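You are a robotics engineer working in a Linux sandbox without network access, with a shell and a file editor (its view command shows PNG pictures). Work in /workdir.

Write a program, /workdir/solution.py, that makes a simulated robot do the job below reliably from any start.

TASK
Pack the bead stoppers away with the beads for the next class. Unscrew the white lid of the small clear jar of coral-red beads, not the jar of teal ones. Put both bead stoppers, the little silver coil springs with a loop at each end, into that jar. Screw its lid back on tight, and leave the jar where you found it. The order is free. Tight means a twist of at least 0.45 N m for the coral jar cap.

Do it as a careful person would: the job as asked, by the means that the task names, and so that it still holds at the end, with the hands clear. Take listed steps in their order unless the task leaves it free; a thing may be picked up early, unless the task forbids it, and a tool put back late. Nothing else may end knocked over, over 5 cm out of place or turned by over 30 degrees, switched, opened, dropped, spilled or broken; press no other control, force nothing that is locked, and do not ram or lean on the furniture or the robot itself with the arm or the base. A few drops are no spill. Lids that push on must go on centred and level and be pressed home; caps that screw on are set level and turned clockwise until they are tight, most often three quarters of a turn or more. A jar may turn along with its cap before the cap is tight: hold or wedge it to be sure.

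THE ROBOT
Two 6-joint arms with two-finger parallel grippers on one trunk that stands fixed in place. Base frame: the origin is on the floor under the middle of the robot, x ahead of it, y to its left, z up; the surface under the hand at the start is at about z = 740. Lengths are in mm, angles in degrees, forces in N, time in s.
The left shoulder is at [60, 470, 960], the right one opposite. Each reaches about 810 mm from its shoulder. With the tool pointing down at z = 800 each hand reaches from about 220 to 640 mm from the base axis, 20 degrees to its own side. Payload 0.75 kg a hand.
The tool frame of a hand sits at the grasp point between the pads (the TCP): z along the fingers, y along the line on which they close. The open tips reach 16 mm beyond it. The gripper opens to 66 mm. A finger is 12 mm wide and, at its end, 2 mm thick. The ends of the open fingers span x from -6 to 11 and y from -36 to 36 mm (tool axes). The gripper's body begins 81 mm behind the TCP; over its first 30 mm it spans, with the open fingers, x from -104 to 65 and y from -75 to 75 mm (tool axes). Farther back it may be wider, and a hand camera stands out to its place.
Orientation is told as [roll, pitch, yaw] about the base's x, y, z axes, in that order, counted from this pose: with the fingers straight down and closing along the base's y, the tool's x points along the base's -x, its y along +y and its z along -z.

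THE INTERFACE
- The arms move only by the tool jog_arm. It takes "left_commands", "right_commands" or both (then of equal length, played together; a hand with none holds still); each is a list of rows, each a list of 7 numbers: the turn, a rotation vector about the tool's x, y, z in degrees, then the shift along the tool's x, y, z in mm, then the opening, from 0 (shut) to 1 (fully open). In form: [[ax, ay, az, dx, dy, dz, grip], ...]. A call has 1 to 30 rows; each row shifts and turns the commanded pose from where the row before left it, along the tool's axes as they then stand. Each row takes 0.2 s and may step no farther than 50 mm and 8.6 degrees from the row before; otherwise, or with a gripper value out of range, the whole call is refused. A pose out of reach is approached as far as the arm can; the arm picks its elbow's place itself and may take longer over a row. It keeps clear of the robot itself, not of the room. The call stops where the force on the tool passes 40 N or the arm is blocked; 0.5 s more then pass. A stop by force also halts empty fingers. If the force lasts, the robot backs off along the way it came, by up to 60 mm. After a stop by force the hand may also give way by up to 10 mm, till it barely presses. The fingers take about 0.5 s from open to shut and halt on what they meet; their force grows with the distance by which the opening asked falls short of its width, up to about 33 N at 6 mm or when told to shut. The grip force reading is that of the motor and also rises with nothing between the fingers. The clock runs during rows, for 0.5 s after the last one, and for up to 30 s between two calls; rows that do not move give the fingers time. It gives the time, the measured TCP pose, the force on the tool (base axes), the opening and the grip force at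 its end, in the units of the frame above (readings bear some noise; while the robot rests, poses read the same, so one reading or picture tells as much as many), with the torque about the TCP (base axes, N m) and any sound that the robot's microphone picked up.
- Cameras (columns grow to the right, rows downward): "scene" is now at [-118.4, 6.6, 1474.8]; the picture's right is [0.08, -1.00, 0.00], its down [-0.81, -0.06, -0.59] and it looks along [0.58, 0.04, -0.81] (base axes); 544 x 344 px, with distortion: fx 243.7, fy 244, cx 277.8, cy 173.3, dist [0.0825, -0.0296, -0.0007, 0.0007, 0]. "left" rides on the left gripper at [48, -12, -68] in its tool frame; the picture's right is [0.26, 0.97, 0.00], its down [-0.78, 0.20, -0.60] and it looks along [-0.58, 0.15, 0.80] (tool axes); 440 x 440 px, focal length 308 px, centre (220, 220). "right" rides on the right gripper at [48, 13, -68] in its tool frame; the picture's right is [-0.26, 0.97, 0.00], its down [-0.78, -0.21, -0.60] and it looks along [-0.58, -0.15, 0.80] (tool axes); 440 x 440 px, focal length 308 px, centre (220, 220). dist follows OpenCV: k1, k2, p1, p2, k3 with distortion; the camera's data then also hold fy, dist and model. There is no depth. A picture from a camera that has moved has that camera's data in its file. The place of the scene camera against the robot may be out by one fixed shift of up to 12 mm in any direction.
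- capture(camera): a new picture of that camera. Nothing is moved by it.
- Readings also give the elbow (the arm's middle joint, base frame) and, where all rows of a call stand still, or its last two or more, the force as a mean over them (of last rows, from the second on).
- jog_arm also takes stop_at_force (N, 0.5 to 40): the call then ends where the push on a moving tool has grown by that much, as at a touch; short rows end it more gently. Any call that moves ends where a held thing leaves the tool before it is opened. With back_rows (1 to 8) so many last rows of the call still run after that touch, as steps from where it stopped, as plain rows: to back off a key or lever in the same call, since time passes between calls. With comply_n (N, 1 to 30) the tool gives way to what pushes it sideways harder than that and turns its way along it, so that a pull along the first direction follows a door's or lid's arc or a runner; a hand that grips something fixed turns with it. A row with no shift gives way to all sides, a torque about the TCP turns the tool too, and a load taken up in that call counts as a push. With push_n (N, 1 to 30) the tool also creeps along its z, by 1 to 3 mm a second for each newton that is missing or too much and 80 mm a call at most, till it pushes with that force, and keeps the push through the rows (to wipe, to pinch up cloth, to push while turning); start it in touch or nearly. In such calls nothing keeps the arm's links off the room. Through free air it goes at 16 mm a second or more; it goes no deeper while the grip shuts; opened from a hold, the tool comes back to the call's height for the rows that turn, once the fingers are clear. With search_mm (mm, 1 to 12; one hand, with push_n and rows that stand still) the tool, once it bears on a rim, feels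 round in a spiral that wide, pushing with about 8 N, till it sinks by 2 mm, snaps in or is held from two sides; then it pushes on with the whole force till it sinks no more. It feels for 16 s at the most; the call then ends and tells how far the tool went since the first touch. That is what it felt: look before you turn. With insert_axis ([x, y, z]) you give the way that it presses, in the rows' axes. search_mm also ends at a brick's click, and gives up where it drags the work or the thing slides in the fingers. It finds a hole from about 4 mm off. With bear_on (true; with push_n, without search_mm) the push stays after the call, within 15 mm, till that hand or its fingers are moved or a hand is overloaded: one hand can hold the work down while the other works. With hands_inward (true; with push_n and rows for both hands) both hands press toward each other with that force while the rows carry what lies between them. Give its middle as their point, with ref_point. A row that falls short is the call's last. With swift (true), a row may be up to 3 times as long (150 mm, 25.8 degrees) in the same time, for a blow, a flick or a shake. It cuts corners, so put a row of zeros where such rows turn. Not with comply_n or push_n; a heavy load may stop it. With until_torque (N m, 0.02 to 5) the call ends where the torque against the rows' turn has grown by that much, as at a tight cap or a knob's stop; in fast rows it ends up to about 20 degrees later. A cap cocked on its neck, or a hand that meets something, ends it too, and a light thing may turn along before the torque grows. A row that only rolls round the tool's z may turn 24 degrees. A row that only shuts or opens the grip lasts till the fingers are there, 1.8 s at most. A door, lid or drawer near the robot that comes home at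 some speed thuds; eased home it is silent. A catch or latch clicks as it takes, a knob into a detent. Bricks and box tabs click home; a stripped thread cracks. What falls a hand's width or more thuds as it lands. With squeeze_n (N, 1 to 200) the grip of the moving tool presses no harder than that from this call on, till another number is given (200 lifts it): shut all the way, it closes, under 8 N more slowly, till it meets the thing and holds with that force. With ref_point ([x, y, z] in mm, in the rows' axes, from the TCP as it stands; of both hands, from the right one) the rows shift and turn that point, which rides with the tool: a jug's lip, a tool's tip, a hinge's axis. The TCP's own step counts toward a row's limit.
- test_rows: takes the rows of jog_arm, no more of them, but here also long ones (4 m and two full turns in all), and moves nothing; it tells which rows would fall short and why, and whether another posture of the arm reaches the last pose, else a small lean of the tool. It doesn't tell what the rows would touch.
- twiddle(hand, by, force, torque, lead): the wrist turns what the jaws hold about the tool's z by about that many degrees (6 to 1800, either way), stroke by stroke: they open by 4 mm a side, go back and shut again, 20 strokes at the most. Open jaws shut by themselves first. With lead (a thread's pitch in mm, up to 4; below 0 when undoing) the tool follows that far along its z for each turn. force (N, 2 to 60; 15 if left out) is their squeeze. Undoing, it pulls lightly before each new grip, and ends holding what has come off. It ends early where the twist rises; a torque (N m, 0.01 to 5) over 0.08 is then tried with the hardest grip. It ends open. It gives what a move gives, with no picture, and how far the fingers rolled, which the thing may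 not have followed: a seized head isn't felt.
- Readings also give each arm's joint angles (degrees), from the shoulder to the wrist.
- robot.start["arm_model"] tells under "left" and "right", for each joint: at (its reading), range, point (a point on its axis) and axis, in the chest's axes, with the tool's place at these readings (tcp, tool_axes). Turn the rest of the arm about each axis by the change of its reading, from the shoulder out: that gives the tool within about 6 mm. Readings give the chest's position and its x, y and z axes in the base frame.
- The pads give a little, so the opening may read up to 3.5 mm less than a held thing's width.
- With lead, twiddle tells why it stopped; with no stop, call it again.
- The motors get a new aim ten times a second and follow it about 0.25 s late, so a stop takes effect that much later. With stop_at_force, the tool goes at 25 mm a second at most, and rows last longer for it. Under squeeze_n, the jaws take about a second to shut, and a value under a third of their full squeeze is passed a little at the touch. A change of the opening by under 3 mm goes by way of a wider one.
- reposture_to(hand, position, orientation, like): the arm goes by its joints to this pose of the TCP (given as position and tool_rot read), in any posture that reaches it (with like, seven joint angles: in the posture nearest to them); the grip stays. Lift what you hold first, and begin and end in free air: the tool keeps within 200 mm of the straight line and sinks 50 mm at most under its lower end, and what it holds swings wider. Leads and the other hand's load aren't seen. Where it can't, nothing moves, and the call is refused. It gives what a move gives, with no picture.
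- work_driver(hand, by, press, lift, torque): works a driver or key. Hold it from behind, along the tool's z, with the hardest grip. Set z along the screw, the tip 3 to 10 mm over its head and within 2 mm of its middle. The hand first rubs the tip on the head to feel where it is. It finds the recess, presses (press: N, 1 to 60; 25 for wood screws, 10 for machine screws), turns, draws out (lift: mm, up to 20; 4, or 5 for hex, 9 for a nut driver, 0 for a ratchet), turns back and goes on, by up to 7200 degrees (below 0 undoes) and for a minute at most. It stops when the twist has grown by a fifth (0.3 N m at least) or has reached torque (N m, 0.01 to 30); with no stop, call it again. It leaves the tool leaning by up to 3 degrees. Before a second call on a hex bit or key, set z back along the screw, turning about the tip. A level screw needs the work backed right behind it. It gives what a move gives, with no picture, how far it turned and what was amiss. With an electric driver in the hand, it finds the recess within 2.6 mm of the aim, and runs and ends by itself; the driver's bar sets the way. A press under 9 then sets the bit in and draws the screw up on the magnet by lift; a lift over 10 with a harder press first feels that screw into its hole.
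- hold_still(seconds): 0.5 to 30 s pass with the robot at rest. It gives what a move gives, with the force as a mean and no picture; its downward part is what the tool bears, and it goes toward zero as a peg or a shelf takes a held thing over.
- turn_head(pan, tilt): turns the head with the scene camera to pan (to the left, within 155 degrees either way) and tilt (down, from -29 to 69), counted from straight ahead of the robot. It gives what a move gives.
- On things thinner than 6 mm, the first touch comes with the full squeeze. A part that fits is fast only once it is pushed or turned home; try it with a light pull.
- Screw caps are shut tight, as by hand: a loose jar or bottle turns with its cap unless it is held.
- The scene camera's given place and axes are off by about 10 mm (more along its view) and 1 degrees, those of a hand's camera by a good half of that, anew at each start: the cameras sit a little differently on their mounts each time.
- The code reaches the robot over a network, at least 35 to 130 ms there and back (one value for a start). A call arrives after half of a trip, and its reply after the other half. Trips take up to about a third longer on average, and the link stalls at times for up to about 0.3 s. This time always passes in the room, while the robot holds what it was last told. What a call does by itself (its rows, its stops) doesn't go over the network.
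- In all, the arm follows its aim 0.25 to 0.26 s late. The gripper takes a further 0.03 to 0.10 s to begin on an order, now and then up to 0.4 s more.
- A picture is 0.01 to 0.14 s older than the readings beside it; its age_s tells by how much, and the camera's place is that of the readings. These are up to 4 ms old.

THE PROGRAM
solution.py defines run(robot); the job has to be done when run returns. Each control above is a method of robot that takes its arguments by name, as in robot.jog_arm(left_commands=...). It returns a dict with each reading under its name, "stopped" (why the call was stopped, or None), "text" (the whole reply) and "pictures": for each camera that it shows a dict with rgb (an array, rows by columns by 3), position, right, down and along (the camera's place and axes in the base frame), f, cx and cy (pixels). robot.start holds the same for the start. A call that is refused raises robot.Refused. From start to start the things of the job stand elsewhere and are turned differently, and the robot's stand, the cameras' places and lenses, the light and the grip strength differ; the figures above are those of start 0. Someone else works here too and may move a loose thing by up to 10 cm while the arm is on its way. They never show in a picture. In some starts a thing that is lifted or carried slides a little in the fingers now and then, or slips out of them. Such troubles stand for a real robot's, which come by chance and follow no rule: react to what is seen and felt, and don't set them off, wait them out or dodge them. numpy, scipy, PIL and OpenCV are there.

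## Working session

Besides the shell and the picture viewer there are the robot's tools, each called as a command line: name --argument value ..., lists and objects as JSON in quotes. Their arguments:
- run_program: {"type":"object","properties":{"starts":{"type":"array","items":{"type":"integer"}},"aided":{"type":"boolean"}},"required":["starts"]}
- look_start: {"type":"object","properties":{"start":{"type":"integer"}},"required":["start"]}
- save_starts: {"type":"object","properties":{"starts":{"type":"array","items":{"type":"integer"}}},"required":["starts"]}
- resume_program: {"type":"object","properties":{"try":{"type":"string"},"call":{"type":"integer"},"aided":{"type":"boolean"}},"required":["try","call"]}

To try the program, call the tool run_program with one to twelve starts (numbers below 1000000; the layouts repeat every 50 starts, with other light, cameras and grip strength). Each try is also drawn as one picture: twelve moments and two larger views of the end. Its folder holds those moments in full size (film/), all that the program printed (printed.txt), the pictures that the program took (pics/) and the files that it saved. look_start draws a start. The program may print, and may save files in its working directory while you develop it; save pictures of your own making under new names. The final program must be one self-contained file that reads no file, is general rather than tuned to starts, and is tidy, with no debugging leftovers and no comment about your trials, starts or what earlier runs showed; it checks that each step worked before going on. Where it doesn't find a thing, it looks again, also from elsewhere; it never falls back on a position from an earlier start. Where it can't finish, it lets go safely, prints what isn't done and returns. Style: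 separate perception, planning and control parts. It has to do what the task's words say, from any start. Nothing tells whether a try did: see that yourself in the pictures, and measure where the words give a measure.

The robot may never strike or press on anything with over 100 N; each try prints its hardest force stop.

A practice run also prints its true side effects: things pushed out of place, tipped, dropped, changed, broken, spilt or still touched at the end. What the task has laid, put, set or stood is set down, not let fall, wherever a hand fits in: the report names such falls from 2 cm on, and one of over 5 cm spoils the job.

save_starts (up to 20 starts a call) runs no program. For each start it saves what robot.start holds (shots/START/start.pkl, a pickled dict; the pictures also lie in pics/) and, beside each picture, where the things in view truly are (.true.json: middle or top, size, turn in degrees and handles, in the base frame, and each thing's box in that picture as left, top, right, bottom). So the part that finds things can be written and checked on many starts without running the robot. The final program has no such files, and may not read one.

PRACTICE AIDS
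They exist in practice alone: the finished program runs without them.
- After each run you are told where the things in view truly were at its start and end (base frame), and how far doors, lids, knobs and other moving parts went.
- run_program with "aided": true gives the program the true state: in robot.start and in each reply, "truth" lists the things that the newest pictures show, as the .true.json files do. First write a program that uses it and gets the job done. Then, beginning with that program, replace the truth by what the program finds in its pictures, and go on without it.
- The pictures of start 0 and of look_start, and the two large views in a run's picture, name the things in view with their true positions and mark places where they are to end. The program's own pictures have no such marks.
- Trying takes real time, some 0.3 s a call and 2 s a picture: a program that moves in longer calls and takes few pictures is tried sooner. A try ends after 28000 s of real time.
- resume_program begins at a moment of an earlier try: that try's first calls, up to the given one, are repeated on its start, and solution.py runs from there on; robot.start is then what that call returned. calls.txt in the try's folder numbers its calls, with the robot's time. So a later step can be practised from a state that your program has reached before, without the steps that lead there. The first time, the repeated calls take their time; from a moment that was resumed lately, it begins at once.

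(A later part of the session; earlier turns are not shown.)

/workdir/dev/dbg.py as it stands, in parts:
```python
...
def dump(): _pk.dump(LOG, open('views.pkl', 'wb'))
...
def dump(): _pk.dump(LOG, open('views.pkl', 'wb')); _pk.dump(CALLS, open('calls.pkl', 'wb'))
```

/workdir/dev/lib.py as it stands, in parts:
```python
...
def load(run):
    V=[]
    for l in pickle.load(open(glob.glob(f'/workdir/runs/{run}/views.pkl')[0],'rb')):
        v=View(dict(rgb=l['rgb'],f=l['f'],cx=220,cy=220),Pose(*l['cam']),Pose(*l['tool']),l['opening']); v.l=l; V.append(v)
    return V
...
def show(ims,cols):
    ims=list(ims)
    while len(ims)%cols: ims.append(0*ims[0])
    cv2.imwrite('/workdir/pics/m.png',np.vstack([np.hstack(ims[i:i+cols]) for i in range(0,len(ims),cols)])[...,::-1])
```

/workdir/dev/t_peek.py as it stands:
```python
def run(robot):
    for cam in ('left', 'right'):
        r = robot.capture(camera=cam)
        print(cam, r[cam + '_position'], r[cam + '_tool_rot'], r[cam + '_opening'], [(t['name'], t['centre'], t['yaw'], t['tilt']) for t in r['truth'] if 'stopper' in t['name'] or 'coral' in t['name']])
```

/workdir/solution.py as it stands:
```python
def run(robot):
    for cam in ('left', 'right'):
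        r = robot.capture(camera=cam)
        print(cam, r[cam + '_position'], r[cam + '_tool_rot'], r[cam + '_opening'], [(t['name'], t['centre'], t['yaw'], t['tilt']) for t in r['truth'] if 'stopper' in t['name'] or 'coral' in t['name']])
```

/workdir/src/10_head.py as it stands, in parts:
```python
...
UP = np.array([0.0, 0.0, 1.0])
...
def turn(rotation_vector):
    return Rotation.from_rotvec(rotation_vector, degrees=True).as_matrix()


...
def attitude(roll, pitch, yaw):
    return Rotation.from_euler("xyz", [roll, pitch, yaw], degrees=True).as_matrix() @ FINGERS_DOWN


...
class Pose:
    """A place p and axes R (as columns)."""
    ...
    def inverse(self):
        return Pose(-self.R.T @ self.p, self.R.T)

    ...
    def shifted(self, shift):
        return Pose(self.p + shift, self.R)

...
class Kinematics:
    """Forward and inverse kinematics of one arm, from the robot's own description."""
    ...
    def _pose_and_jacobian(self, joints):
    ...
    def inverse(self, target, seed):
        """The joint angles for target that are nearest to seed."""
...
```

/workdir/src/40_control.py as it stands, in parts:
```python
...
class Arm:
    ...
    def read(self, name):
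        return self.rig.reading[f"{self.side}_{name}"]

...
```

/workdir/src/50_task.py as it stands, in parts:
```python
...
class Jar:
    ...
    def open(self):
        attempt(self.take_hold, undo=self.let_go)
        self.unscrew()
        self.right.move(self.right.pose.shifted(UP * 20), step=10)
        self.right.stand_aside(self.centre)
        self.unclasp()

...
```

resume_program --try "021_start38" --call 105 --aided true

```text
start 38: the program crashed; ended at 178 s after 1 calls; force stops 0; side effects: bead stopper is still touched; jar coral/cap is still touched; picture: runs/022_start38/film.png
truly, at the start (base frame, mm): coral bead jar middle [450.0, -200.0, 836.0], turned -90.0 degrees; spring bead stopper middle [431.0, 85.0, 745.0], turned 102.0 degrees; spring bead stopper middle [484.0, 43.0, 745.0], turned -132.0 degrees; coral jar cap middle [450.0, -200.0, 869.0], turned -90.0 degrees; acrylic block middle [450.0, -200.0, 770.0], turned -90.0 degrees; oval resin pendant middle [630.0, -220.0, 742.0], turned -90.0 degrees; round resin pendant middle [630.0, -160.0, 742.0], turned -90.0 degrees; silver band ring middle [600.0, 0.0, 742.0], turned -90.0 degrees
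truly, at the end (base frame, mm): coral bead jar middle [451.0, -206.0, 836.0], turned -90.0 degrees; spring bead stopper middle [439.0, -190.0, 891.0], turned -48.0 degrees; coral jar cap middle [533.0, -412.0, 908.0], turned -151.0 degrees; acrylic block middle [450.0, -200.0, 770.0], turned -90.0 degrees; oval resin pendant middle [630.0, -220.0, 742.0], turned -90.0 degrees; hand mirror middle [685.0, -365.0, 746.0], turned 0.0 degrees; bead scale tare button middle [599.0, -615.0, 759.0], slid to -0.0 (shut 0.0, open 2.0); bead scale middle [685.0, -560.0, 749.0], turned -90.0 degrees; packing drawer middle [504.0, -487.0, 637.0], slid to 0.0 (shut 0.0, open 340.0); silver bangle middle [670.0, -20.0, 743.0], turned -90.0 degrees; 10 dollar key middle [618.0, -704.0, 761.0], slid to -0.0 (shut 0.0, open 2.0); turntable key middle [836.0, -440.0, 763.0], slid to -0.0 (shut 0.0, open 2.0); coin middle [575.0, -705.0, 741.0], turned -90.0 degrees; tool drawer middle [504.0, 42.0, 637.0], slid to 0.0 (shut 0.0, open 340.0); coin middle [575.0, -740.0, 741.0], turned -90.0 degrees; repair dish middle [640.0, 110.0, 752.0], turned -90.0 degrees
truly, parts that move: packing drawer slides from 0 (shut) to 340 (open) mm: 0 at the start, 0 to 0 on the way, 0 at the end; tool drawer slides from 0 (shut) to 340 (open) mm: 0 at the start, 0 to 0 on the way, 0 at the end; cleaner start key slides from 0 (shut) to 2 (open) mm: -0 at the start, -0 to -0 on the way, -0 at the end; lamp timer key slides from 0 (shut) to 2 (open) mm: -0 at the start, -0 to -0 on the way, -0 at the end; turntable key slides from 0 (shut) to 2 (open) mm: -0 at the start, -0 to -0 on the way, -0 at the end; bead scale tare button slides from 0 (shut) to 2 (open) mm: -0 at the start, -0 to -0 on the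 way, -0 at the end; 10 dollar key slides from 0 (shut) to 2 (open) mm: -0 at the start, -0 to -0 on the way, -0 at the end
Traceback (most recent call last):
  File "solution.py", line 4, in run
    print(cam, r[cam + '_position'], r[cam + '_tool_rot'], r[cam + '_opening'], [(t['name'], t['centre'], t['yaw'], t['tilt']) for t in r['truth'] if 'stopper' in t['name'] or 'coral' in t['name']])
               ~^^^^^^^^^^^^^^^^^^^
KeyError: 'left_position'
```

```bash
cd /workdir/dev && cat > t_fric.py <<'E'
from lib import *
import os
def extract(run):
    n=int(run.split('start')[1]); C=pickle.load(open(f'/workdir/runs/{run}/calls.pkl','rb'))
    S=pickle.load(open('/workdir/shots/0/start.pkl','rb'))
    out=[]
    for side in ('left','right'):
        K=Kinematics(S,side); aim=None; q=None; epoch=0
        for c in C:
            r=c['reply']; a=c['args']
            pose=Pose(r[side+'_position'],attitude(*r[side+'_tool_rot']))
            qn=K.inverse(pose,np.array(r[side+'_joint angles'])[K.moving])
            if c['control']=='reposture_to' and a['hand']==side:
                aim=Pose(a['position'],attitude(*a['orientation'])); epoch+=1
            elif side+'_commands' in a and aim is not None:
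                rows=np.array(a[side+'_commands']); aims=[]
                for row in rows:
                    aim=aim@Pose(row[3:6],turn(row[:3])); aims.append(aim)
                if r['stopped'] or any('out of reach' in k for k in r): aim=pose; epoch+=1
                elif 'push_n' in a:
                    if 'search_mm' in a: aim=pose
                    else: aim=aim.shifted(UP*(pose.p[2]-prev.p[2]-1.5))
                    epoch+=1; out.append(dict(run=run,side=side,t=r['time'],kind='push',text=r['text']))
                elif len(rows)>3 and np.abs(rows[-3:-1,:6]).max()<1e-6 and np.abs(rows[-1,:6]).max()>1e-6:
                    qa=K.inverse(aims[-2],qn); qr=K.inverse(aims[-1],qn)
                    out.append(dict(run=run,side=side,t=r['time'],kind='move',q0=q,q=qn,aim=qa,relax=qr,epoch=epoch,reach=np.linalg.norm((pose.p-K.shoulder)[:2]),z=pose.p[2],n=len(rows),grip=rows[-1,6]))
            q=qn; prev=pose
    return out
if __name__=='__main__':
    D=[]
    for d in sorted(glob.glob('/workdir/runs/021_start*')): D+=extract(os.path.basename(d))
    pickle.dump(D,open('fric.pkl','wb'))
    np.set_printoptions(precision=2)
    print([d['text'] for d in D if d['kind']=='push'][0][-600:])
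    for d in D:
        if d['run']=='021_start38' and d['side']=='left' and d['t']<190:
            if d['kind']=='push': print(d['t'],'push'); continue
            print(f"{d['t']:6.1f} e{d['epoch']} r{d['reach']:.0f} n{d['n']:2d} q{d['q'][1:3].round(0)} dq{(d['q']-d['q0'])[[1,2,4]]} lag{(d['aim']-d['q'])[[1,2,4]]} relaxed{(d['relax']-d['q'])[[1,2,4]]}")
E
python3 t_fric.py
```

```text
.1, 48.4, 0.0, 73.3, -0.8, 56.4, -65.3]
left_elbow: [227.3, 263.7, 1113.3]
right_position: [481.8, -364.2, 917.8]
right_tool_rot: [2.6, -1.0, 178.8]
right_ft_force: [-0.2, -0.3, -0.2]
right_mean force: [0.01, -0.01, -0.15]
right_ft_torque: [0.01, -0.03, 0.0]
right_opening: 58.8
right_grip_force: 32.2
right_joint angles: [15.1, 20.2, 0.0, 90.0, -2.4, 71.5, -163.0]
right_elbow: [215.9, -426.2, 1222.6]
left joints allow a turn about the tool's z of: [110.0, -240.0]
chest position: [-0.0, 0.0, 960.1]
chest axes: [[1.0, 0.0, 0.0002], [0.0, 1.0, 0.0], [-0.0002, 0.0, 1.0]]
head pan, tilt: [2.4, 47.3]
  10.7 e1 r680 n15 q[48. 51.] dq[ 20.11  -0.32 -58.61] lag[-0.95  0.81 -1.19] relaxed[-2.02  0.41 -0.89]
  15.3 e1 r651 n17 q[45. 93.] dq[ -3.37  42.22 -83.47] lag[-2.65  0.07 -0.47] relaxed[-1.34 -0.49 -0.17]
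  16.9 e1 r688 n 5 q[54. 81.] dq[  9.39 -12.61   3.47] lag[-0.5  -0.97  0.23] relaxed[-1.6  -0.41 -0.07]
  19.2 e1 r649 n 6 q[44. 94.] dq[-9.76 13.43 -3.9 ] lag[-2.56  0.07 -0.24] relaxed[-1.43 -0.49  0.06]
  53.2 e1 r674 n18 q[47. 50.] dq[  3.16 -43.83  87.32] lag[-0.52 -0.89  0.16] relaxed[-1.61 -0.32 -0.14]
  56.3 e1 r665 n12 q[39. 83.] dq[ -7.98  32.53 -50.92] lag[-2.83  0.17 -0.41] relaxed[-1.78 -0.39 -0.11]
  58.5 e1 r710 n 6 q[46. 67.] dq[  6.92 -15.82   8.4 ] lag[-0.11 -1.13 -0.04] relaxed[-1.15 -0.57 -0.34]
  61.6 e1 r674 n11 q[47. 51.] dq[  0.96 -16.    41.59] lag[-0.26 -1.42  0.5 ] relaxed[-1.35 -0.85  0.2 ]
  65.8 e1 r634 n18 q[43. 98.] dq[ -4.17  46.83 -88.31] lag[-2.65 -0.13 -0.13] relaxed[-1.66 -0.69  0.17]
  67.4 e1 r671 n 5 q[51. 86.] dq[  8.   -11.63   3.15] lag[-0.4  -0.73 -0.09] relaxed[-1.35 -0.17 -0.39]
  68.8 e1 r667 n 4 q[51. 87.] dq[ 0.15  0.99 -0.53] lag[-0.27 -0.11 -0.43] relaxed[-1.25 -0.67 -0.25]
  71.5 e1 r723 n 8 q[60. 68.] dq[  9.34 -19.34   9.94] lag[ 0.04 -1.47  0.  ] relaxed[-0.99 -1.09 -0.19]
  73.5 e1 r748 n 6 q[66. 57.] dq[  5.87 -11.46   5.44] lag[-0.23 -1.49  0.35] relaxed[-1.32 -1.11  0.16]
  74.9 e1 r750 n 4 q[66. 56.] dq[-0.04 -0.59  0.59] lag[-2.65 -0.98  0.08] relaxed[-1.54 -0.59 -0.11]
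 118.7 e1 r687 n 9 q[54. 81.] dq[-12.31  24.91 -12.76] lag[-2.84 -0.02 -0.32] relaxed[-1.63 -0.26 -0.14]
 120.6 e1 r635 n 7 q[39. 98.] dq[-14.76  17.22  -2.49] lag[-2.74 -0.18  0.05] relaxed[-1.59 -0.42  0.23]
 124.8 e1 r671 n18 q[47. 51.] dq[  7.87 -47.22  85.99] lag[-0.35 -1.28  0.36] relaxed[-1.44 -1.04  0.18]
 126.2 e1 r673 n 4 q[47. 51.] dq[ 0.11 -0.5   0.07] lag[-0.29 -1.33  0.03] relaxed[-1.42 -1.09  0.09]
 128.9 e1 r553 n10 q[38. 60.] dq[-9.04  9.53 27.83] lag[-2.57 -0.32  0.57] relaxed[-1.42 -0.6   0.4 ]
 134.3 e1 r588 n18 q[43. 52.] dq[ 5.57 -8.62 -1.31] lag[-0.04 -1.61  0.44] relaxed[-1.06 -1.32  0.62]
 136.5 e1 r591 n 8 q[50. 59.] dq[  6.34   7.06 -13.3 ] lag[-0.42  0.2  -0.51] relaxed[-1.47 -0.08 -0.33]
 140.7 e1 r593 n 6 q[53. 59.] dq[ 2.96  0.21 -3.15] lag[-0.48 -0.5  -0.26] relaxed[-1.54 -0.43 -0.08]
 142.1 e1 r592 n 4 q[53. 59.] dq[-0.    0.3  -0.31] lag[-2.61 -1.01  0.55] relaxed[-1.59 -0.73  0.37]
 143.4 e1 r592 n 4 q[53. 59.] dq[ 0.06 -0.43  0.57] lag[-2.76 -1.06  0.4 ] relaxed[-1.7  -0.56  0.04]
 144.9 e1 r594 n 4 q[53. 59.] dq[-0.09 -0.02 -0.29] lag[-2.81 -1.13 -0.05] relaxed[-1.69 -0.59  0.28]
 147.4 e1 r595 n 4 q[53. 59.] dq[ 0.6   0.01 -0.9 ] lag[ 0.06 -1.65  0.22] relaxed[-1.09 -1.08  0.46]
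 148.8 e1 r594 n 4 q[54. 59.] dq[ 0.55 -0.35  0.18] lag[ 0.03 -1.78  0.64] relaxed[-1.35 -1.14  0.46]
 151.3 e1 r596 n 4 q[54. 58.] dq[ 0.41 -0.22 -0.51] lag[ 0.03 -1.95  0.62] relaxed[-1.35 -1.31  0.84]
154.7 push
 157.9 e2 r601 n 7 q[55. 56.] dq[-1.87 -1.07  2.83] lag[-3.38 -1.01  0.74] relaxed[-1.98 -0.37  0.56]
 160.3 e2 r599 n 9 q[46. 46.] dq[-8.59 -9.64 18.19] lag[-2.44 -2.39  1.18] relaxed[-0.79 -2.12  1.  ]
 164.7 e2 r674 n19 q[47. 51.] dq[  0.26   4.51 -28.76] lag[-1.05 -0.43  0.18] relaxed[-1.15 -0.7   0.36]
 166.1 e2 r671 n 4 q[46. 52.] dq[-0.04  1.52 -0.87] lag[-2.87 -0.78  0.5 ] relaxed[-1.1  -1.06  0.68]
 167.5 e2 r670 n 4 q[46. 52.] dq[-0.02 -0.02  0.24] lag[-3.05 -1.45  0.86] relaxed[-1.2  -1.21  0.68]
 168.8 e2 r671 n 4 q[47. 52.] dq[ 0.06 -0.43  0.17] lag[-3.29 -1.2   0.59] relaxed[-1.36 -0.87  0.53]
 171.4 e2 r746 n 9 q[56. 49.] dq[  9.51  -3.01 -31.57] lag[-0.6  -1.01  0.08] relaxed[-2.64 -0.77  0.27]
 172.8 e2 r749 n 4 q[55. 49.] dq[-1.54  0.72 -2.48] lag[-3.48 -0.39  0.47] relaxed[-1.31 -0.63  0.66]
 174.6 e2 r747 n 6 q[56. 49.] dq[ 1.65 -0.14  0.88] lag[-0.66 -0.12  0.27] relaxed[-2.36 -0.42  0.09]
 175.9 e2 r747 n 4 q[55. 50.] dq[-0.74  0.65 -0.92] lag[-3.37 -0.51  0.35] relaxed[-1.85 -0.93  0.53]
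 177.9 e2 r748 n 7 q[56. 50.] dq[ 0.85  0.43 -2.28] lag[ 0.36 -0.7   0.89] relaxed[-1.04 -0.97  1.07]
 179.7 e2 r749 n 6 q[57. 50.] dq[ 0.29 -0.68  0.69] lag[ 0.93 -0.71  1.08] relaxed[-0.86 -0.47  0.9 ]
 181.5 e2 r749 n 6 q[57. 50.] dq[ 0.11 -0.14 -0.08] lag[1.41 0.32 0.7 ] relaxed[-0.64  0.08  0.88]
 183.3 e2 r749 n 6 q[56. 50.] dq[-0.21  0.53 -0.52] lag[2.11 0.33 1.3 ] relaxed[-0.12 -0.15  1.38]
 186.4 e2 r744 n 7 q[55. 49.] dq[-1.17 -1.13  4.41] lag[-3.67 -0.8   0.33] relaxed[-1.44 -0.3   0.14]
```

```bash
cd /workdir/dev && cat > t_fric2.py <<'E'
from lib import *
np.set_printoptions(precision=2)
D=[d for d in pickle.load(open('fric.pkl','rb')) if d['kind']=='move']
S=pickle.load(open('/workdir/shots/0/start.pkl','rb')); K={s:Kinematics(S,s) for s in('left','right')}
for d in D:
    d['lever']=K[d['side']]._pose_and_jacobian(d['q'])[1][2]*57.3/1000   # m
    d['lag']=d['aim']-d['q']; d['dq']=d['q']-d['q0']; d['way']=np.sign(d['aim']-d['relax'])
    d['full']=np.abs(d['aim']-d['relax'])
for j in range(6):
    print('joint',j)
    for side in ('left','right'):
        rows=[]
        for run in sorted({d['run'] for d in D}):
            E=[d for d in D if d['run']==run and d['side']==side and d['epoch']==1 and d['dq'][j]*d['way'][j]>0.25 and d['t']<130]
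            if len(E)<7: continue
            y=np.array([d['lag'][j] for d in E]); w=np.array([d['way'][j] for d in E])
            if abs(w.mean())>0.8: continue
            A=np.c_[np.ones(len(E)),w]; c=np.linalg.lstsq(A,y,rcond=None)[0]
            rows.append((c[0],c[1],np.std(y-A@c)))
        rows=np.array(rows)
        if len(rows): print(' ',side,'off',rows[:,0],'\n        band',rows[:,1],'\n        res',rows[:,2])
E
python3 t_fric2.py
```

```text
joint 0
  left off [ 0.04 -0.05  0.02  0.03 -0.01  0.05 -0.03  0.03  0.03  0.06  0.05] 
        band [0.15 0.17 0.14 0.13 0.11 0.12 0.16 0.18 0.12 0.08 0.16] 
        res [0.06 0.07 0.08 0.09 0.07 0.17 0.09 0.09 0.1  0.12 0.05]
  right off [-0.09 -0.06] 
        band [0.2 0.1] 
        res [0.11 0.05]
joint 1
  left off [-1.52 -1.53 -1.38 -1.42 -1.54 -1.54 -1.43 -1.55 -1.36 -1.61 -1.36 -1.59] 
        band [1.06 1.16 1.21 1.21 1.11 1.17 1.09 1.12 1.09 1.29 1.02 1.21] 
        res [0.23 0.21 0.19 0.25 0.24 0.18 0.27 0.13 0.18 0.2  0.22 0.12]
  right off [-1.18 -1.4  -1.33 -1.19 -1.23 -1.46] 
        band [0.88 1.01 0.79 1.01 1.09 0.9 ] 
        res [0.18 0.12 0.47 0.1  0.15 0.37]
joint 2
  left off [-0.11 -0.61 -0.51 -0.34 -0.48 -0.33 -0.35 -0.29 -0.51 -0.25 -0.37 -0.36] 
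        band [0.45 0.56 0.52 0.31 0.34 0.4  0.36 0.4  0.42 0.4  0.55 0.47] 
        res [0.24 0.21 0.16 0.28 0.3  0.3  0.33 0.29 0.28 0.24 0.48 0.17]
  right off [-0.19 -0.36 -0.17 -0.36 -0.33 -0.22 -0.09 -0.52] 
        band [0.38 0.35 0.3  0.42 0.38 0.18 0.47 0.28] 
        res [0.24 0.07 0.3  0.23 0.31 0.12 0.18 0.24]
joint 3
  left off [ 0.03 -0.18  0.   -0.02 -0.13  0.11 -0.13  0.16 -0.1   0.11 -0.03  0.03] 
        band [0.06 0.18 0.05 0.07 0.16 0.06 0.16 0.28 0.08 0.13 0.13 0.1 ] 
        res [0.27 0.35 0.19 0.21 0.25 0.35 0.32 0.3  0.21 0.21 0.25 0.21]
  right off [0.03 0.07] 
        band [0.14 0.1 ] 
        res [0.12 0.07]
joint 4
  left off [-0.22 -0.09 -0.07 -0.3  -0.04  0.06 -0.01 -0.15 -0.16 -0.28  0.04 -0.26] 
        band [0.12 0.3  0.25 0.24 0.1  0.2  0.2  0.13 0.22 0.18 0.32 0.2 ] 
        res [0.17 0.28 0.24 0.26 0.2  0.23 0.25 0.24 0.23 0.23 0.32 0.17]
  right off [-0.19 -0.01  0.07 -0.04 -0.07 -0.14  0.1  -0.11  0.12] 
        band [0.07 0.11 0.2  0.27 0.11 0.23 0.12 0.29 0.09] 
        res [0.13 0.16 0.16 0.17 0.15 0.13 0.1  0.07 0.19]
joint 5
  left off [ 0.07 -0.01 -0.03  0.06 -0.01  0.01  0.03  0.03  0.07 -0.06  0.11 -0.01] 
        band [0.07 0.06 0.06 0.02 0.07 0.02 0.07 0.25 0.07 0.08 0.14 0.11] 
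        res [0.19 0.21 0.18 0.22 0.18 0.23 0.3  0.32 0.2  0.14 0.27 0.16]
  right off [-0.05 -0.05 -0.13] 
        band [ 0.2  -0.    0.04] 
        res [0.1  0.1  0.18]
```

```bash
cd /workdir/dev && cat > t_fric3.py <<'E'
exec(open('t_fric2.py').read().split('for j in range(6)')[0])
import matplotlib; matplotlib.use('Agg'); import matplotlib.pyplot as plt
fig,ax=plt.subplots(3,4,figsize=(16,10))
for r,j in enumerate((1,2,4)):
    E=[d for d in D if d['epoch']==1 and d['dq'][j]*d['way'][j]>0.2]
    y=np.array([d['lag'][j] for d in E]); w=np.array([d['way'][j] for d in E]); c=['r' if x>0 else 'b' for x in w]
    ax[r,0].scatter([abs(d['lever'][j]) for d in E],y,c=c,s=6); ax[r,0].set_title(f'j{j} lever')
    ax[r,1].scatter([np.log10(abs(d['dq'][j])) for d in E],y,c=c,s=6); ax[r,1].set_title('log dq')
    ax[r,2].scatter([d['q'][j] for d in E],y,c=c,s=6); ax[r,2].set_title('q')
    ax[r,3].scatter([np.log10(abs(d['dq'][j])/(d['n']-3)) for d in E],y,c=c,s=6); ax[r,3].set_title('log speed')
plt.tight_layout(); plt.savefig('/workdir/pics/m.png',dpi=80)
E
python3 t_fric3.py
```

```text
Traceback (most recent call last):
  File "/workdir/dev/t_fric3.py", line 2, in <module>
    import matplotlib; matplotlib.use('Agg'); import matplotlib.pyplot as plt
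    ^^^^^^^^^^^^^^^^^
ModuleNotFoundError: No module named 'matplotlib'
```

View /workdir/pics/m.png

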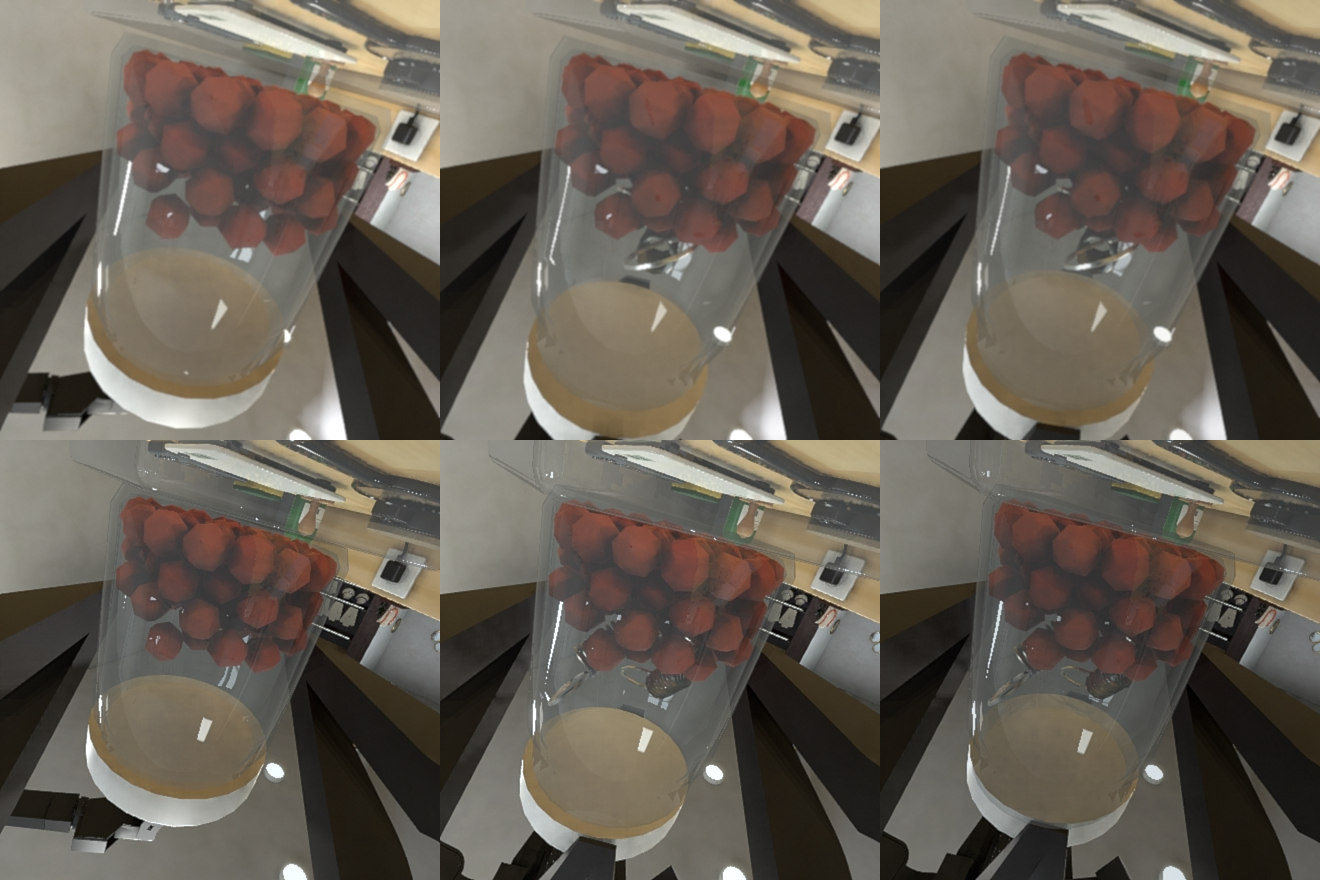

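```bash
cd /workdir && ls && wc -l src/*.py && cat build.sh && cat src/10_head.py
```

```text
__pycache__
build.sh
dev
lay.py
pics
runs
shots
solution.py
src
src_v1
src_v2
src_v3
start0
  167 src/10_head.py
  316 src/20_perception.py
  113 src/25_stoppers.py
  146 src/30_planning.py
  246 src/40_control.py
  624 src/50_task.py
 1612 total
#!/bin/sh
cd /workdir; cat src/10_head.py src/20_perception.py src/25_stoppers.py src/30_planning.py src/40_control.py "$@" > solution.py; python3 -m py_compile solution.py && wc -l solution.py
"""Put the two bead stoppers into the jar of coral beads and screw its lid back on.

The left hand holds the jar from the side while the right hand turns the lid from above. The right hand keeps the lid
while the left one fetches the stoppers. Lengths are in mm, angles in degrees.
"""
import itertools

import cv2
import numpy as np
from scipy.ndimage import map_coordinates
from scipy.optimize import least_squares
from scipy.spatial import cKDTree
from scipy.spatial.transform import Rotation

# The things of the job
TABLE_Z = 740.0
LID_RADIUS, LID_HEIGHT, LID_BEVEL = 28.5, 11.4, 0.6
JAR_RADIUS, JAR_HEIGHT, MOUTH_RADIUS = 28.0, 72.0, 22.5
RIM_OVER_LID = 2.5                      # heights on the jar count from the middle of the closed lid
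BEADS_RADIUS, BEADS_UNDER_LID = 24.5, 53.0
BLOCK_SIZE = 60.0                       # the cube on which the jar stands
LID_Z = TABLE_Z + BLOCK_SIZE + JAR_HEIGHT - RIM_OVER_LID
COIL_LENGTH, COIL_RADIUS = 13.5, 4.7
LOOP_ALONG, LOOP_ACROSS, LOOP_RADII = 12.15, 3.3, (5.45, 7.6)

# The gripper, in its tool frame
FULL_OPENING = 66.0
TIP_Z = 16.0
TIP_NEAR_X, TIP_FAR_X, TIP_THICKNESS = 7.5, -2.25, 2.25
NEAR_SLOPE, FAR_SLOPE, OUTER_SLOPE, INNER_SLOPE = 0.214, 0.342, 0.407, 0.091
PAD_X = (TIP_NEAR_X + TIP_FAR_X) / 2

UP = np.array([0.0, 0.0, 1.0])
FINGERS_DOWN = np.diag([-1.0, 1.0, -1.0])


class Failure(Exception):
    """A step of the job could not be done."""


# ---------------------------------------------------------------------------------------------------------------------
# Geometry
# ---------------------------------------------------------------------------------------------------------------------

def unit(v):
    return v / np.linalg.norm(v, axis=-1, keepdims=True)


def turn(rotation_vector):
    return Rotation.from_rotvec(rotation_vector, degrees=True).as_matrix()


def turn_vector(matrix):
    return Rotation.from_matrix(matrix).as_rotvec(degrees=True)


def attitude(roll, pitch, yaw):
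    return Rotation.from_euler("xyz", [roll, pitch, yaw], degrees=True).as_matrix() @ FINGERS_DOWN


def attitude_angles(matrix):
    return Rotation.from_matrix(matrix @ FINGERS_DOWN).as_euler("xyz", degrees=True)


def angle_between(a, b):
    return np.degrees(np.arctan2(np.linalg.norm(np.cross(a, b)), np.dot(a, b)))


def turn_onto(a, b):
    """The smallest rotation that takes direction a to direction b."""
    normal = np.cross(a, b)
    return turn(normal / (np.linalg.norm(normal) + 1e-12) * angle_between(a, b))


def bearing(v):
    return np.degrees(np.arctan2(v[1], v[0]))


def wrapped(angle, period=360.0):
    return (angle + period / 2) % period - period / 2


class Pose:
    """A place p and axes R (as columns)."""

    def __init__(self, p, R):
        self.p, self.R = np.array(p, float), np.array(R, float)

    def __matmul__(self, other):
        return Pose(self.outward(other.p), self.R @ other.R)

    def inverse(self):
        return Pose(-self.R.T @ self.p, self.R.T)

    def outward(self, points):
        return np.asarray(points, float) @ self.R.T + self.p

    def inward(self, points):
        return (np.asarray(points, float) - self.p) @ self.R

    def shifted(self, shift):
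        return Pose(self.p + shift, self.R)

    def advanced(self, distance):
        return self.shifted(self.R[:, 2] * distance)

    def rolled(self, angle):
        return Pose(self.p, self.R @ turn(UP * angle))

    @classmethod
    def placing(cls, local_point, target, R):
        """The pose with axes R that has its local_point at target."""
        return cls(target - R @ np.asarray(local_point, float), R)


class Kinematics:
    """Forward and inverse kinematics of one arm, from the robot's own description."""

    TURN_WEIGHT = 3.0                   # mm that count as much as one degree
    FOREARM_WEIGHT = np.array([0, 0, 0, 0.2, 0, 0])     # keeps the forearm from whirling when the wrist is straight

    def __init__(self, start, side):
        model = start["arm_model"][side]
        chest = Pose(start["chest position"], np.array(start["chest axes"]).T)
        self.moving = [i for i, (low, high) in enumerate(model["range"]) if high > low]
        self.zero = np.array(model["at"])[self.moving]
        self.limits = np.array(model["range"])[self.moving]
        self.points = chest.outward(np.array(model["point"])[self.moving])
        self.axes = unit(np.array(model["axis"])[self.moving] @ chest.R.T)
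        self.tool = chest @ Pose(model["tcp"], turn(turn_vector(np.array(model["tool_axes"]).T)))
        self.shoulder, elbow, wrist = self.points[[1, 2, 4]]
        self.arm_length = np.linalg.norm(elbow - self.shoulder) + np.linalg.norm(wrist - elbow)
        self.hand_length = np.linalg.norm(self.tool.p - wrist)

    def forward(self, joints):
        return self._pose_and_jacobian(joints)[0]

    def _pose_and_jacobian(self, joints):
        link, points, axes = Pose(np.zeros(3), np.eye(3)), [], []
        for point, axis, R in zip(self.points, self.axes, turn(self.axes * (joints - self.zero)[:, None])):
            points.append(link.outward(point))
            axes.append(link.R @ axis)
            link = link @ Pose(point - R @ point, R)
        pose, axes = link @ self.tool, np.array(axes)
        return pose, np.vstack([np.radians(np.cross(axes, pose.p - np.array(points))).T, self.TURN_WEIGHT * axes.T])

    def inverse(self, target, seed):
        """The joint angles for target that are nearest to seed."""
        joints = np.array(seed, float)
        for _ in range(80):
            pose, jacobian = self._pose_and_jacobian(joints)
            error = np.r_[target.p - pose.p, self.TURN_WEIGHT * turn_vector(target.R @ pose.R.T)]
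            step = np.linalg.solve(jacobian.T @ jacobian + np.diag(self.FOREARM_WEIGHT ** 2 + 0.05),
                                   jacobian.T @ error - self.FOREARM_WEIGHT ** 2 * joints)
            joints += step * min(1.0, 12 / (np.abs(step).max() + 1e-9))
            if np.abs(step).max() < 0.003:
                break
        return joints

    def posture(self, target):
        """The joint angles for target with the elbow up and the forearm unrolled."""
        waist = self.zero[0] + self.axes[0][2] * wrapped(
            bearing(target.p - self.shoulder) - bearing(self.points[4] - self.shoulder))
        seeds = ([waist, 35, 90, 0, wrist, roll] for wrist, roll in itertools.product((60, -50), (0, 110, -110)))
        found = [self.inverse(target, seed) for seed in seeds]
        found = [np.r_[q[:3], wrapped(q[3:])] for q in found]
        return min(found, key=lambda q: abs(q[3]) + 20 * np.linalg.norm(self.forward(q).p - target.p) + 500 * (q[2] < 12))
```

```bash
cd /workdir && cat src/40_control.py
```

```text
# ---------------------------------------------------------------------------------------------------------------------
# Control
# ---------------------------------------------------------------------------------------------------------------------

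class Rig:
    """The robot with its latest readings."""

    def __init__(self, robot):
        self.robot, self.reading = robot, dict(robot.start)

    def call(self, control, **arguments):
        reply = getattr(self.robot, control)(**arguments)
        self.reading.update({key: value for key, value in reply.items() if key != "pictures"})
        return reply

    def picture(self, camera):
        return self.call("capture", camera=camera)["pictures"][camera]

    def scene_view(self):
        picture = self.picture("scene")
        return View(picture, stated_camera(picture))


class Arm:
    """One arm with its gripper and camera.

    Friction holds each joint still until its aim is far enough ahead of it. The arm learns that lead for both
    directions, adds it to every move and takes it back afterwards, so that the joints don't creep. The hand's true
    attitude differs from the one that is read; lean is the turn between the two, as last measured by the camera.
    """

    ROW_SHIFT, ROW_TURN, ROWS = 45.0, 8.0, 30
    END_MARGINS = np.outer([1.0, 0.4, 1.0, 1.0, 1.0, 6.0], [1, -1])
    LONGEST_LEAD = np.array([1.0, 3.0, 3.0, 2.0, 3.0, 2.0])

    def __init__(self, rig, side):
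        self.rig, self.side = rig, side
        self.kinematics = Kinematics(rig.robot.start, side)
        self.lean, self.grip = np.eye(3), 1.0
        self.aim, self.idle_lead, self.band_scale = self.read_pose, np.zeros(6), np.ones(6)
        self.stated_mount = self.read_pose.inverse() @ stated_camera(rig.robot.start["pictures"][side])
        self.mount, self.rest_joints = None, self.joints

    def read(self, name):
        return self.rig.reading[f"{self.side}_{name}"]

    @property
    def read_pose(self):
        return Pose(self.read("position"), attitude(*self.read("tool_rot")))

    @property
    def pose(self):
        pose = self.read_pose
        return Pose(pose.p, self.lean @ pose.R)

    @property
    def joints(self):
        return self.kinematics.inverse(self.read_pose, np.array(self.read("joint angles"))[self.kinematics.moving])

    @property
    def opening(self):
        return self.read("opening")

    @property
    def holding(self):
        return self.grip == 0 and self.opening > 4.5

    @property
    def twist(self):
        """The torque against a clockwise turn, as seen from above."""
        return self.read("ft_torque")[2]

    def as_read(self, pose):
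        return Pose(pose.p, self.lean.T @ pose.R)

    def look(self):
        return View(self.rig.picture(self.side), self.pose @ self.mount, self.pose, self.opening)

    def look_at(self, point, distance):
        """A view of point from about that distance; None if the arm can't get there."""
        pose = plan_view(self.kinematics, self.mount, point, distance)
        if pose is None:
            return None
        self.swing(pose)
        return self.look()

    def level_by(self, lid):
        """Correct the hand's attitude by a lid that is known to be level; gives the lid in the corrected frame."""
        in_hand = lid.seen_from(self.pose)
        self.lean = turn_onto(lid.axis, UP) @ self.lean
        return in_hand.carried_by(self.pose)

    def _dead_band(self):
        reach = np.linalg.norm((self.pose.p - self.kinematics.shoulder)[:2])
        return np.array([0.1, 0.5 + 0.0012 * reach, 0.4, 0.28, 0.3, 0.15])

    def _rows(self, aims):
        """Rows through these aims, none of them longer than a row may be."""
        rows = []
        for aim in aims:
            start, spin = self.aim, turn_vector(aim.R @ self.aim.R.T)
            count = int(max(np.linalg.norm(aim.p - start.p) / self.ROW_SHIFT, np.linalg.norm(spin) / self.ROW_TURN)) + 1
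            for share in np.arange(1, count + 1) / count:
                following = Pose(start.p + share * (aim.p - start.p), turn(share * spin) @ start.R)
                step = self.aim.inverse() @ following
                rows.append([*turn_vector(step.R), *step.p, self.grip])
                self.aim = following
        return rows

    def play(self, rows, **options):
        """Run rows; gives the reason if they ended early."""
        for first in range(0, len(rows), self.ROWS):
            batch = np.array(rows[first:first + self.ROWS], float).tolist()
            reply = self.rig.call("jog_arm", **{f"{self.side}_commands": batch}, **options)
            stopped = reply["stopped"] or next((key for key in reply if "out of reach" in key), None)
            if stopped:
                self.aim = self.read_pose
                return stopped
        return None

    def _aim_at(self, joints):
        return self.kinematics.forward(np.clip(joints, *(self.kinematics.limits + self.END_MARGINS).T))

    def _follow(self, path, pressing=False, **options):
        """Go through a list of joint angles, allowing for friction. Unless the move is to end pressing on something,
        relax afterwards and learn from where the joints come to rest."""
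        band, start = self._dead_band(), self.joints
        aims, previous, way = [], start, np.zeros(6)
        for joints in path:
            way = np.clip(way + (joints - previous) / 0.08, -1, 1)
            aims.append(self._aim_at(joints + self.idle_lead + band * self.band_scale * way))
            previous = joints
        aims += [aims[-1]] * 2
        if pressing:
            return self.play(self._rows(aims), **options)
        stopped = self.play(self._rows(aims + [self._aim_at(previous + self.idle_lead)]), **options)
        if not stopped:
            short = np.where(np.abs(way) > 0.99, previous - self.joints, 0.0)
            widening = np.where(np.abs(previous - start) < 3, 0.4 * short * way, 0.0)
            scale = np.clip(self.band_scale + widening / band, 0.6, 1.6)
            lead = self.idle_lead + 0.9 * short - (scale - self.band_scale) * band * way
            self.band_scale, self.idle_lead = scale, np.clip(lead, -self.LONGEST_LEAD, self.LONGEST_LEAD)
        return stopped

    def move(self, target, step=25.0, **options):
        """Move along a straight line, by step mm a row."""
        start, target = self.read_pose, self.as_read(target)
        spin = turn_vector(target.R @ start.R.T)
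        count = int(max(np.linalg.norm(target.p - start.p) / step, np.linalg.norm(spin) / 6.5)) + 1
        path = [self.joints]
        for share in np.arange(1, count + 1) / count:
            waypoint = Pose(start.p + share * (target.p - start.p), turn(share * spin) @ start.R)
            path.append(self.kinematics.inverse(waypoint, path[-1]))
        return self._follow(path[1:], **options)

    def reposture(self, joints):
        """Have the robot go to these joint angles by itself. Unlike rows, this always gets past a straight wrist, and
        it leaves the commanded pose exactly known."""
        pose, like = self.kinematics.forward(joints), np.array(self.read("joint angles"))
        like[self.kinematics.moving] = joints
        reply = self.rig.call("reposture_to", hand=self.side, position=pose.p.tolist(),
                              orientation=attitude_angles(pose.R).tolist(), like=like.tolist())
        self.aim = self.read_pose if reply["stopped"] else pose

    def swing_joints(self, goal):
        """Move all joints evenly to goal; a stop on the way is tried once more."""
        for _ in range(2):
            start, here, there = self.joints, self.read_pose, self.kinematics.forward(goal)
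            count = int(max(np.abs(goal - start).max() / 6, np.linalg.norm(there.p - here.p) / 28,
                            np.linalg.norm(turn_vector(there.R @ here.R.T)) / 6)) + 1
            stopped = self._follow([start + (goal - start) * share for share in np.arange(1, count + 1) / count])
            if not stopped:
                return
            if "out of reach" in stopped and abs(self.joints[4]) < 8:
                self.reposture(goal + self.idle_lead)
                return
        raise Failure(f"the {self.side} arm is blocked")

    def swing(self, target):
        """Move by the joints into the arm's plain posture for target."""
        self.swing_joints(self.kinematics.posture(self.as_read(target)))

    def stand_aside(self, place):
        """Swing about the shoulder to this arm's own side of that place, out of the other hand's way."""
        shoulder, waist_axis = self.kinematics.shoulder, self.kinematics.axes[0]
        outward, offset = np.sign(shoulder[1]), (place - shoulder)[:2]
        swing = bearing(offset) + outward * np.degrees(250 / np.linalg.norm(offset)) - bearing(self.pose.p - shoulder)
        if outward * swing > 1:
            self.swing_joints(self.joints + [swing * waist_axis[2], 0, 0, 0, 0, 0])

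    def rise(self):
        """Go straight up to travel height, slowly at first."""
        if self.pose.p[2] < TABLE_Z + 50:
            self.move(self.pose.shifted(UP * 25), step=8)
        if self.pose.p[2] < TRAVEL_Z - 15:
            self.move(at_travel_height(self.pose))

    def settle(self, target, within=1.2, step=25.0, tries=6):
        """Move straight to target and correct what is left; tells whether it came near."""
        stops = 0
        for _ in range(tries):
            miss = self.pose.inverse() @ target
            if stops > 1 or np.linalg.norm(miss.p) < within and np.linalg.norm(turn_vector(miss.R)) < 0.7 * within:
                break
            stops += bool(self.move(target, step))
        return np.linalg.norm(self.pose.p - target.p) < 2.5 * within

    def roll(self, angle, lead=0.0, pace=7.5, **options):
        """Turn the wrist about the tool's z, going along it by lead mm for each whole turn."""
        count = int(abs(angle) / pace) + 1
        step = Pose(UP * lead * angle / 360 / count, turn(UP * angle / count))
        for _ in range(count):
            self.aim = self.aim @ step
        return self.play([[0, 0, angle / count, *step.p, self.grip]] * count, **options)

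    def touch_down(self, rows=5):
        """Creep straight down until the hand bears lightly on something."""
        start = self.pose
        if not self.play([[0, 0, 0, 0, 0, 0, self.grip]] * rows, push_n=2.0, insert_axis=(-UP @ start.R).tolist()):
            self.aim = self.aim.shifted(UP * (self.pose.p[2] - start.p[2] - 1.5))

    def feel_round(self, width, push):
        """Press along the tool's z and feel round in a spiral until what is held sinks in."""
        self.play([[0, 0, 0, 0, 0, 0, self.grip]] * 3, push_n=push, search_mm=width)
        self.aim = self.read_pose

    def set_grip(self, opening):
        self.grip = float(np.clip(opening / FULL_OPENING, 0, 1))
        rows = [[0, 0, 0, 0, 0, 0, self.grip]] * 2
        if self.play(rows):
            self.play(rows)

    def calibrate_camera(self):
        """Find where the camera truly sits on the hand, trying other backgrounds if need be."""
        picture = self.rig.robot.start["pictures"][self.side]
        for roll in (25, -50, 75, -100, None):
            self.mount = calibrate_mount(picture, self.stated_mount, FULL_OPENING)
            if self.mount is not None:
                return
            if roll is not None:
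                self.set_grip(FULL_OPENING)
                self.roll(roll)
                picture = self.rig.picture(self.side)
        raise Failure(f"the {self.side} camera doesn't show its fingers")
```

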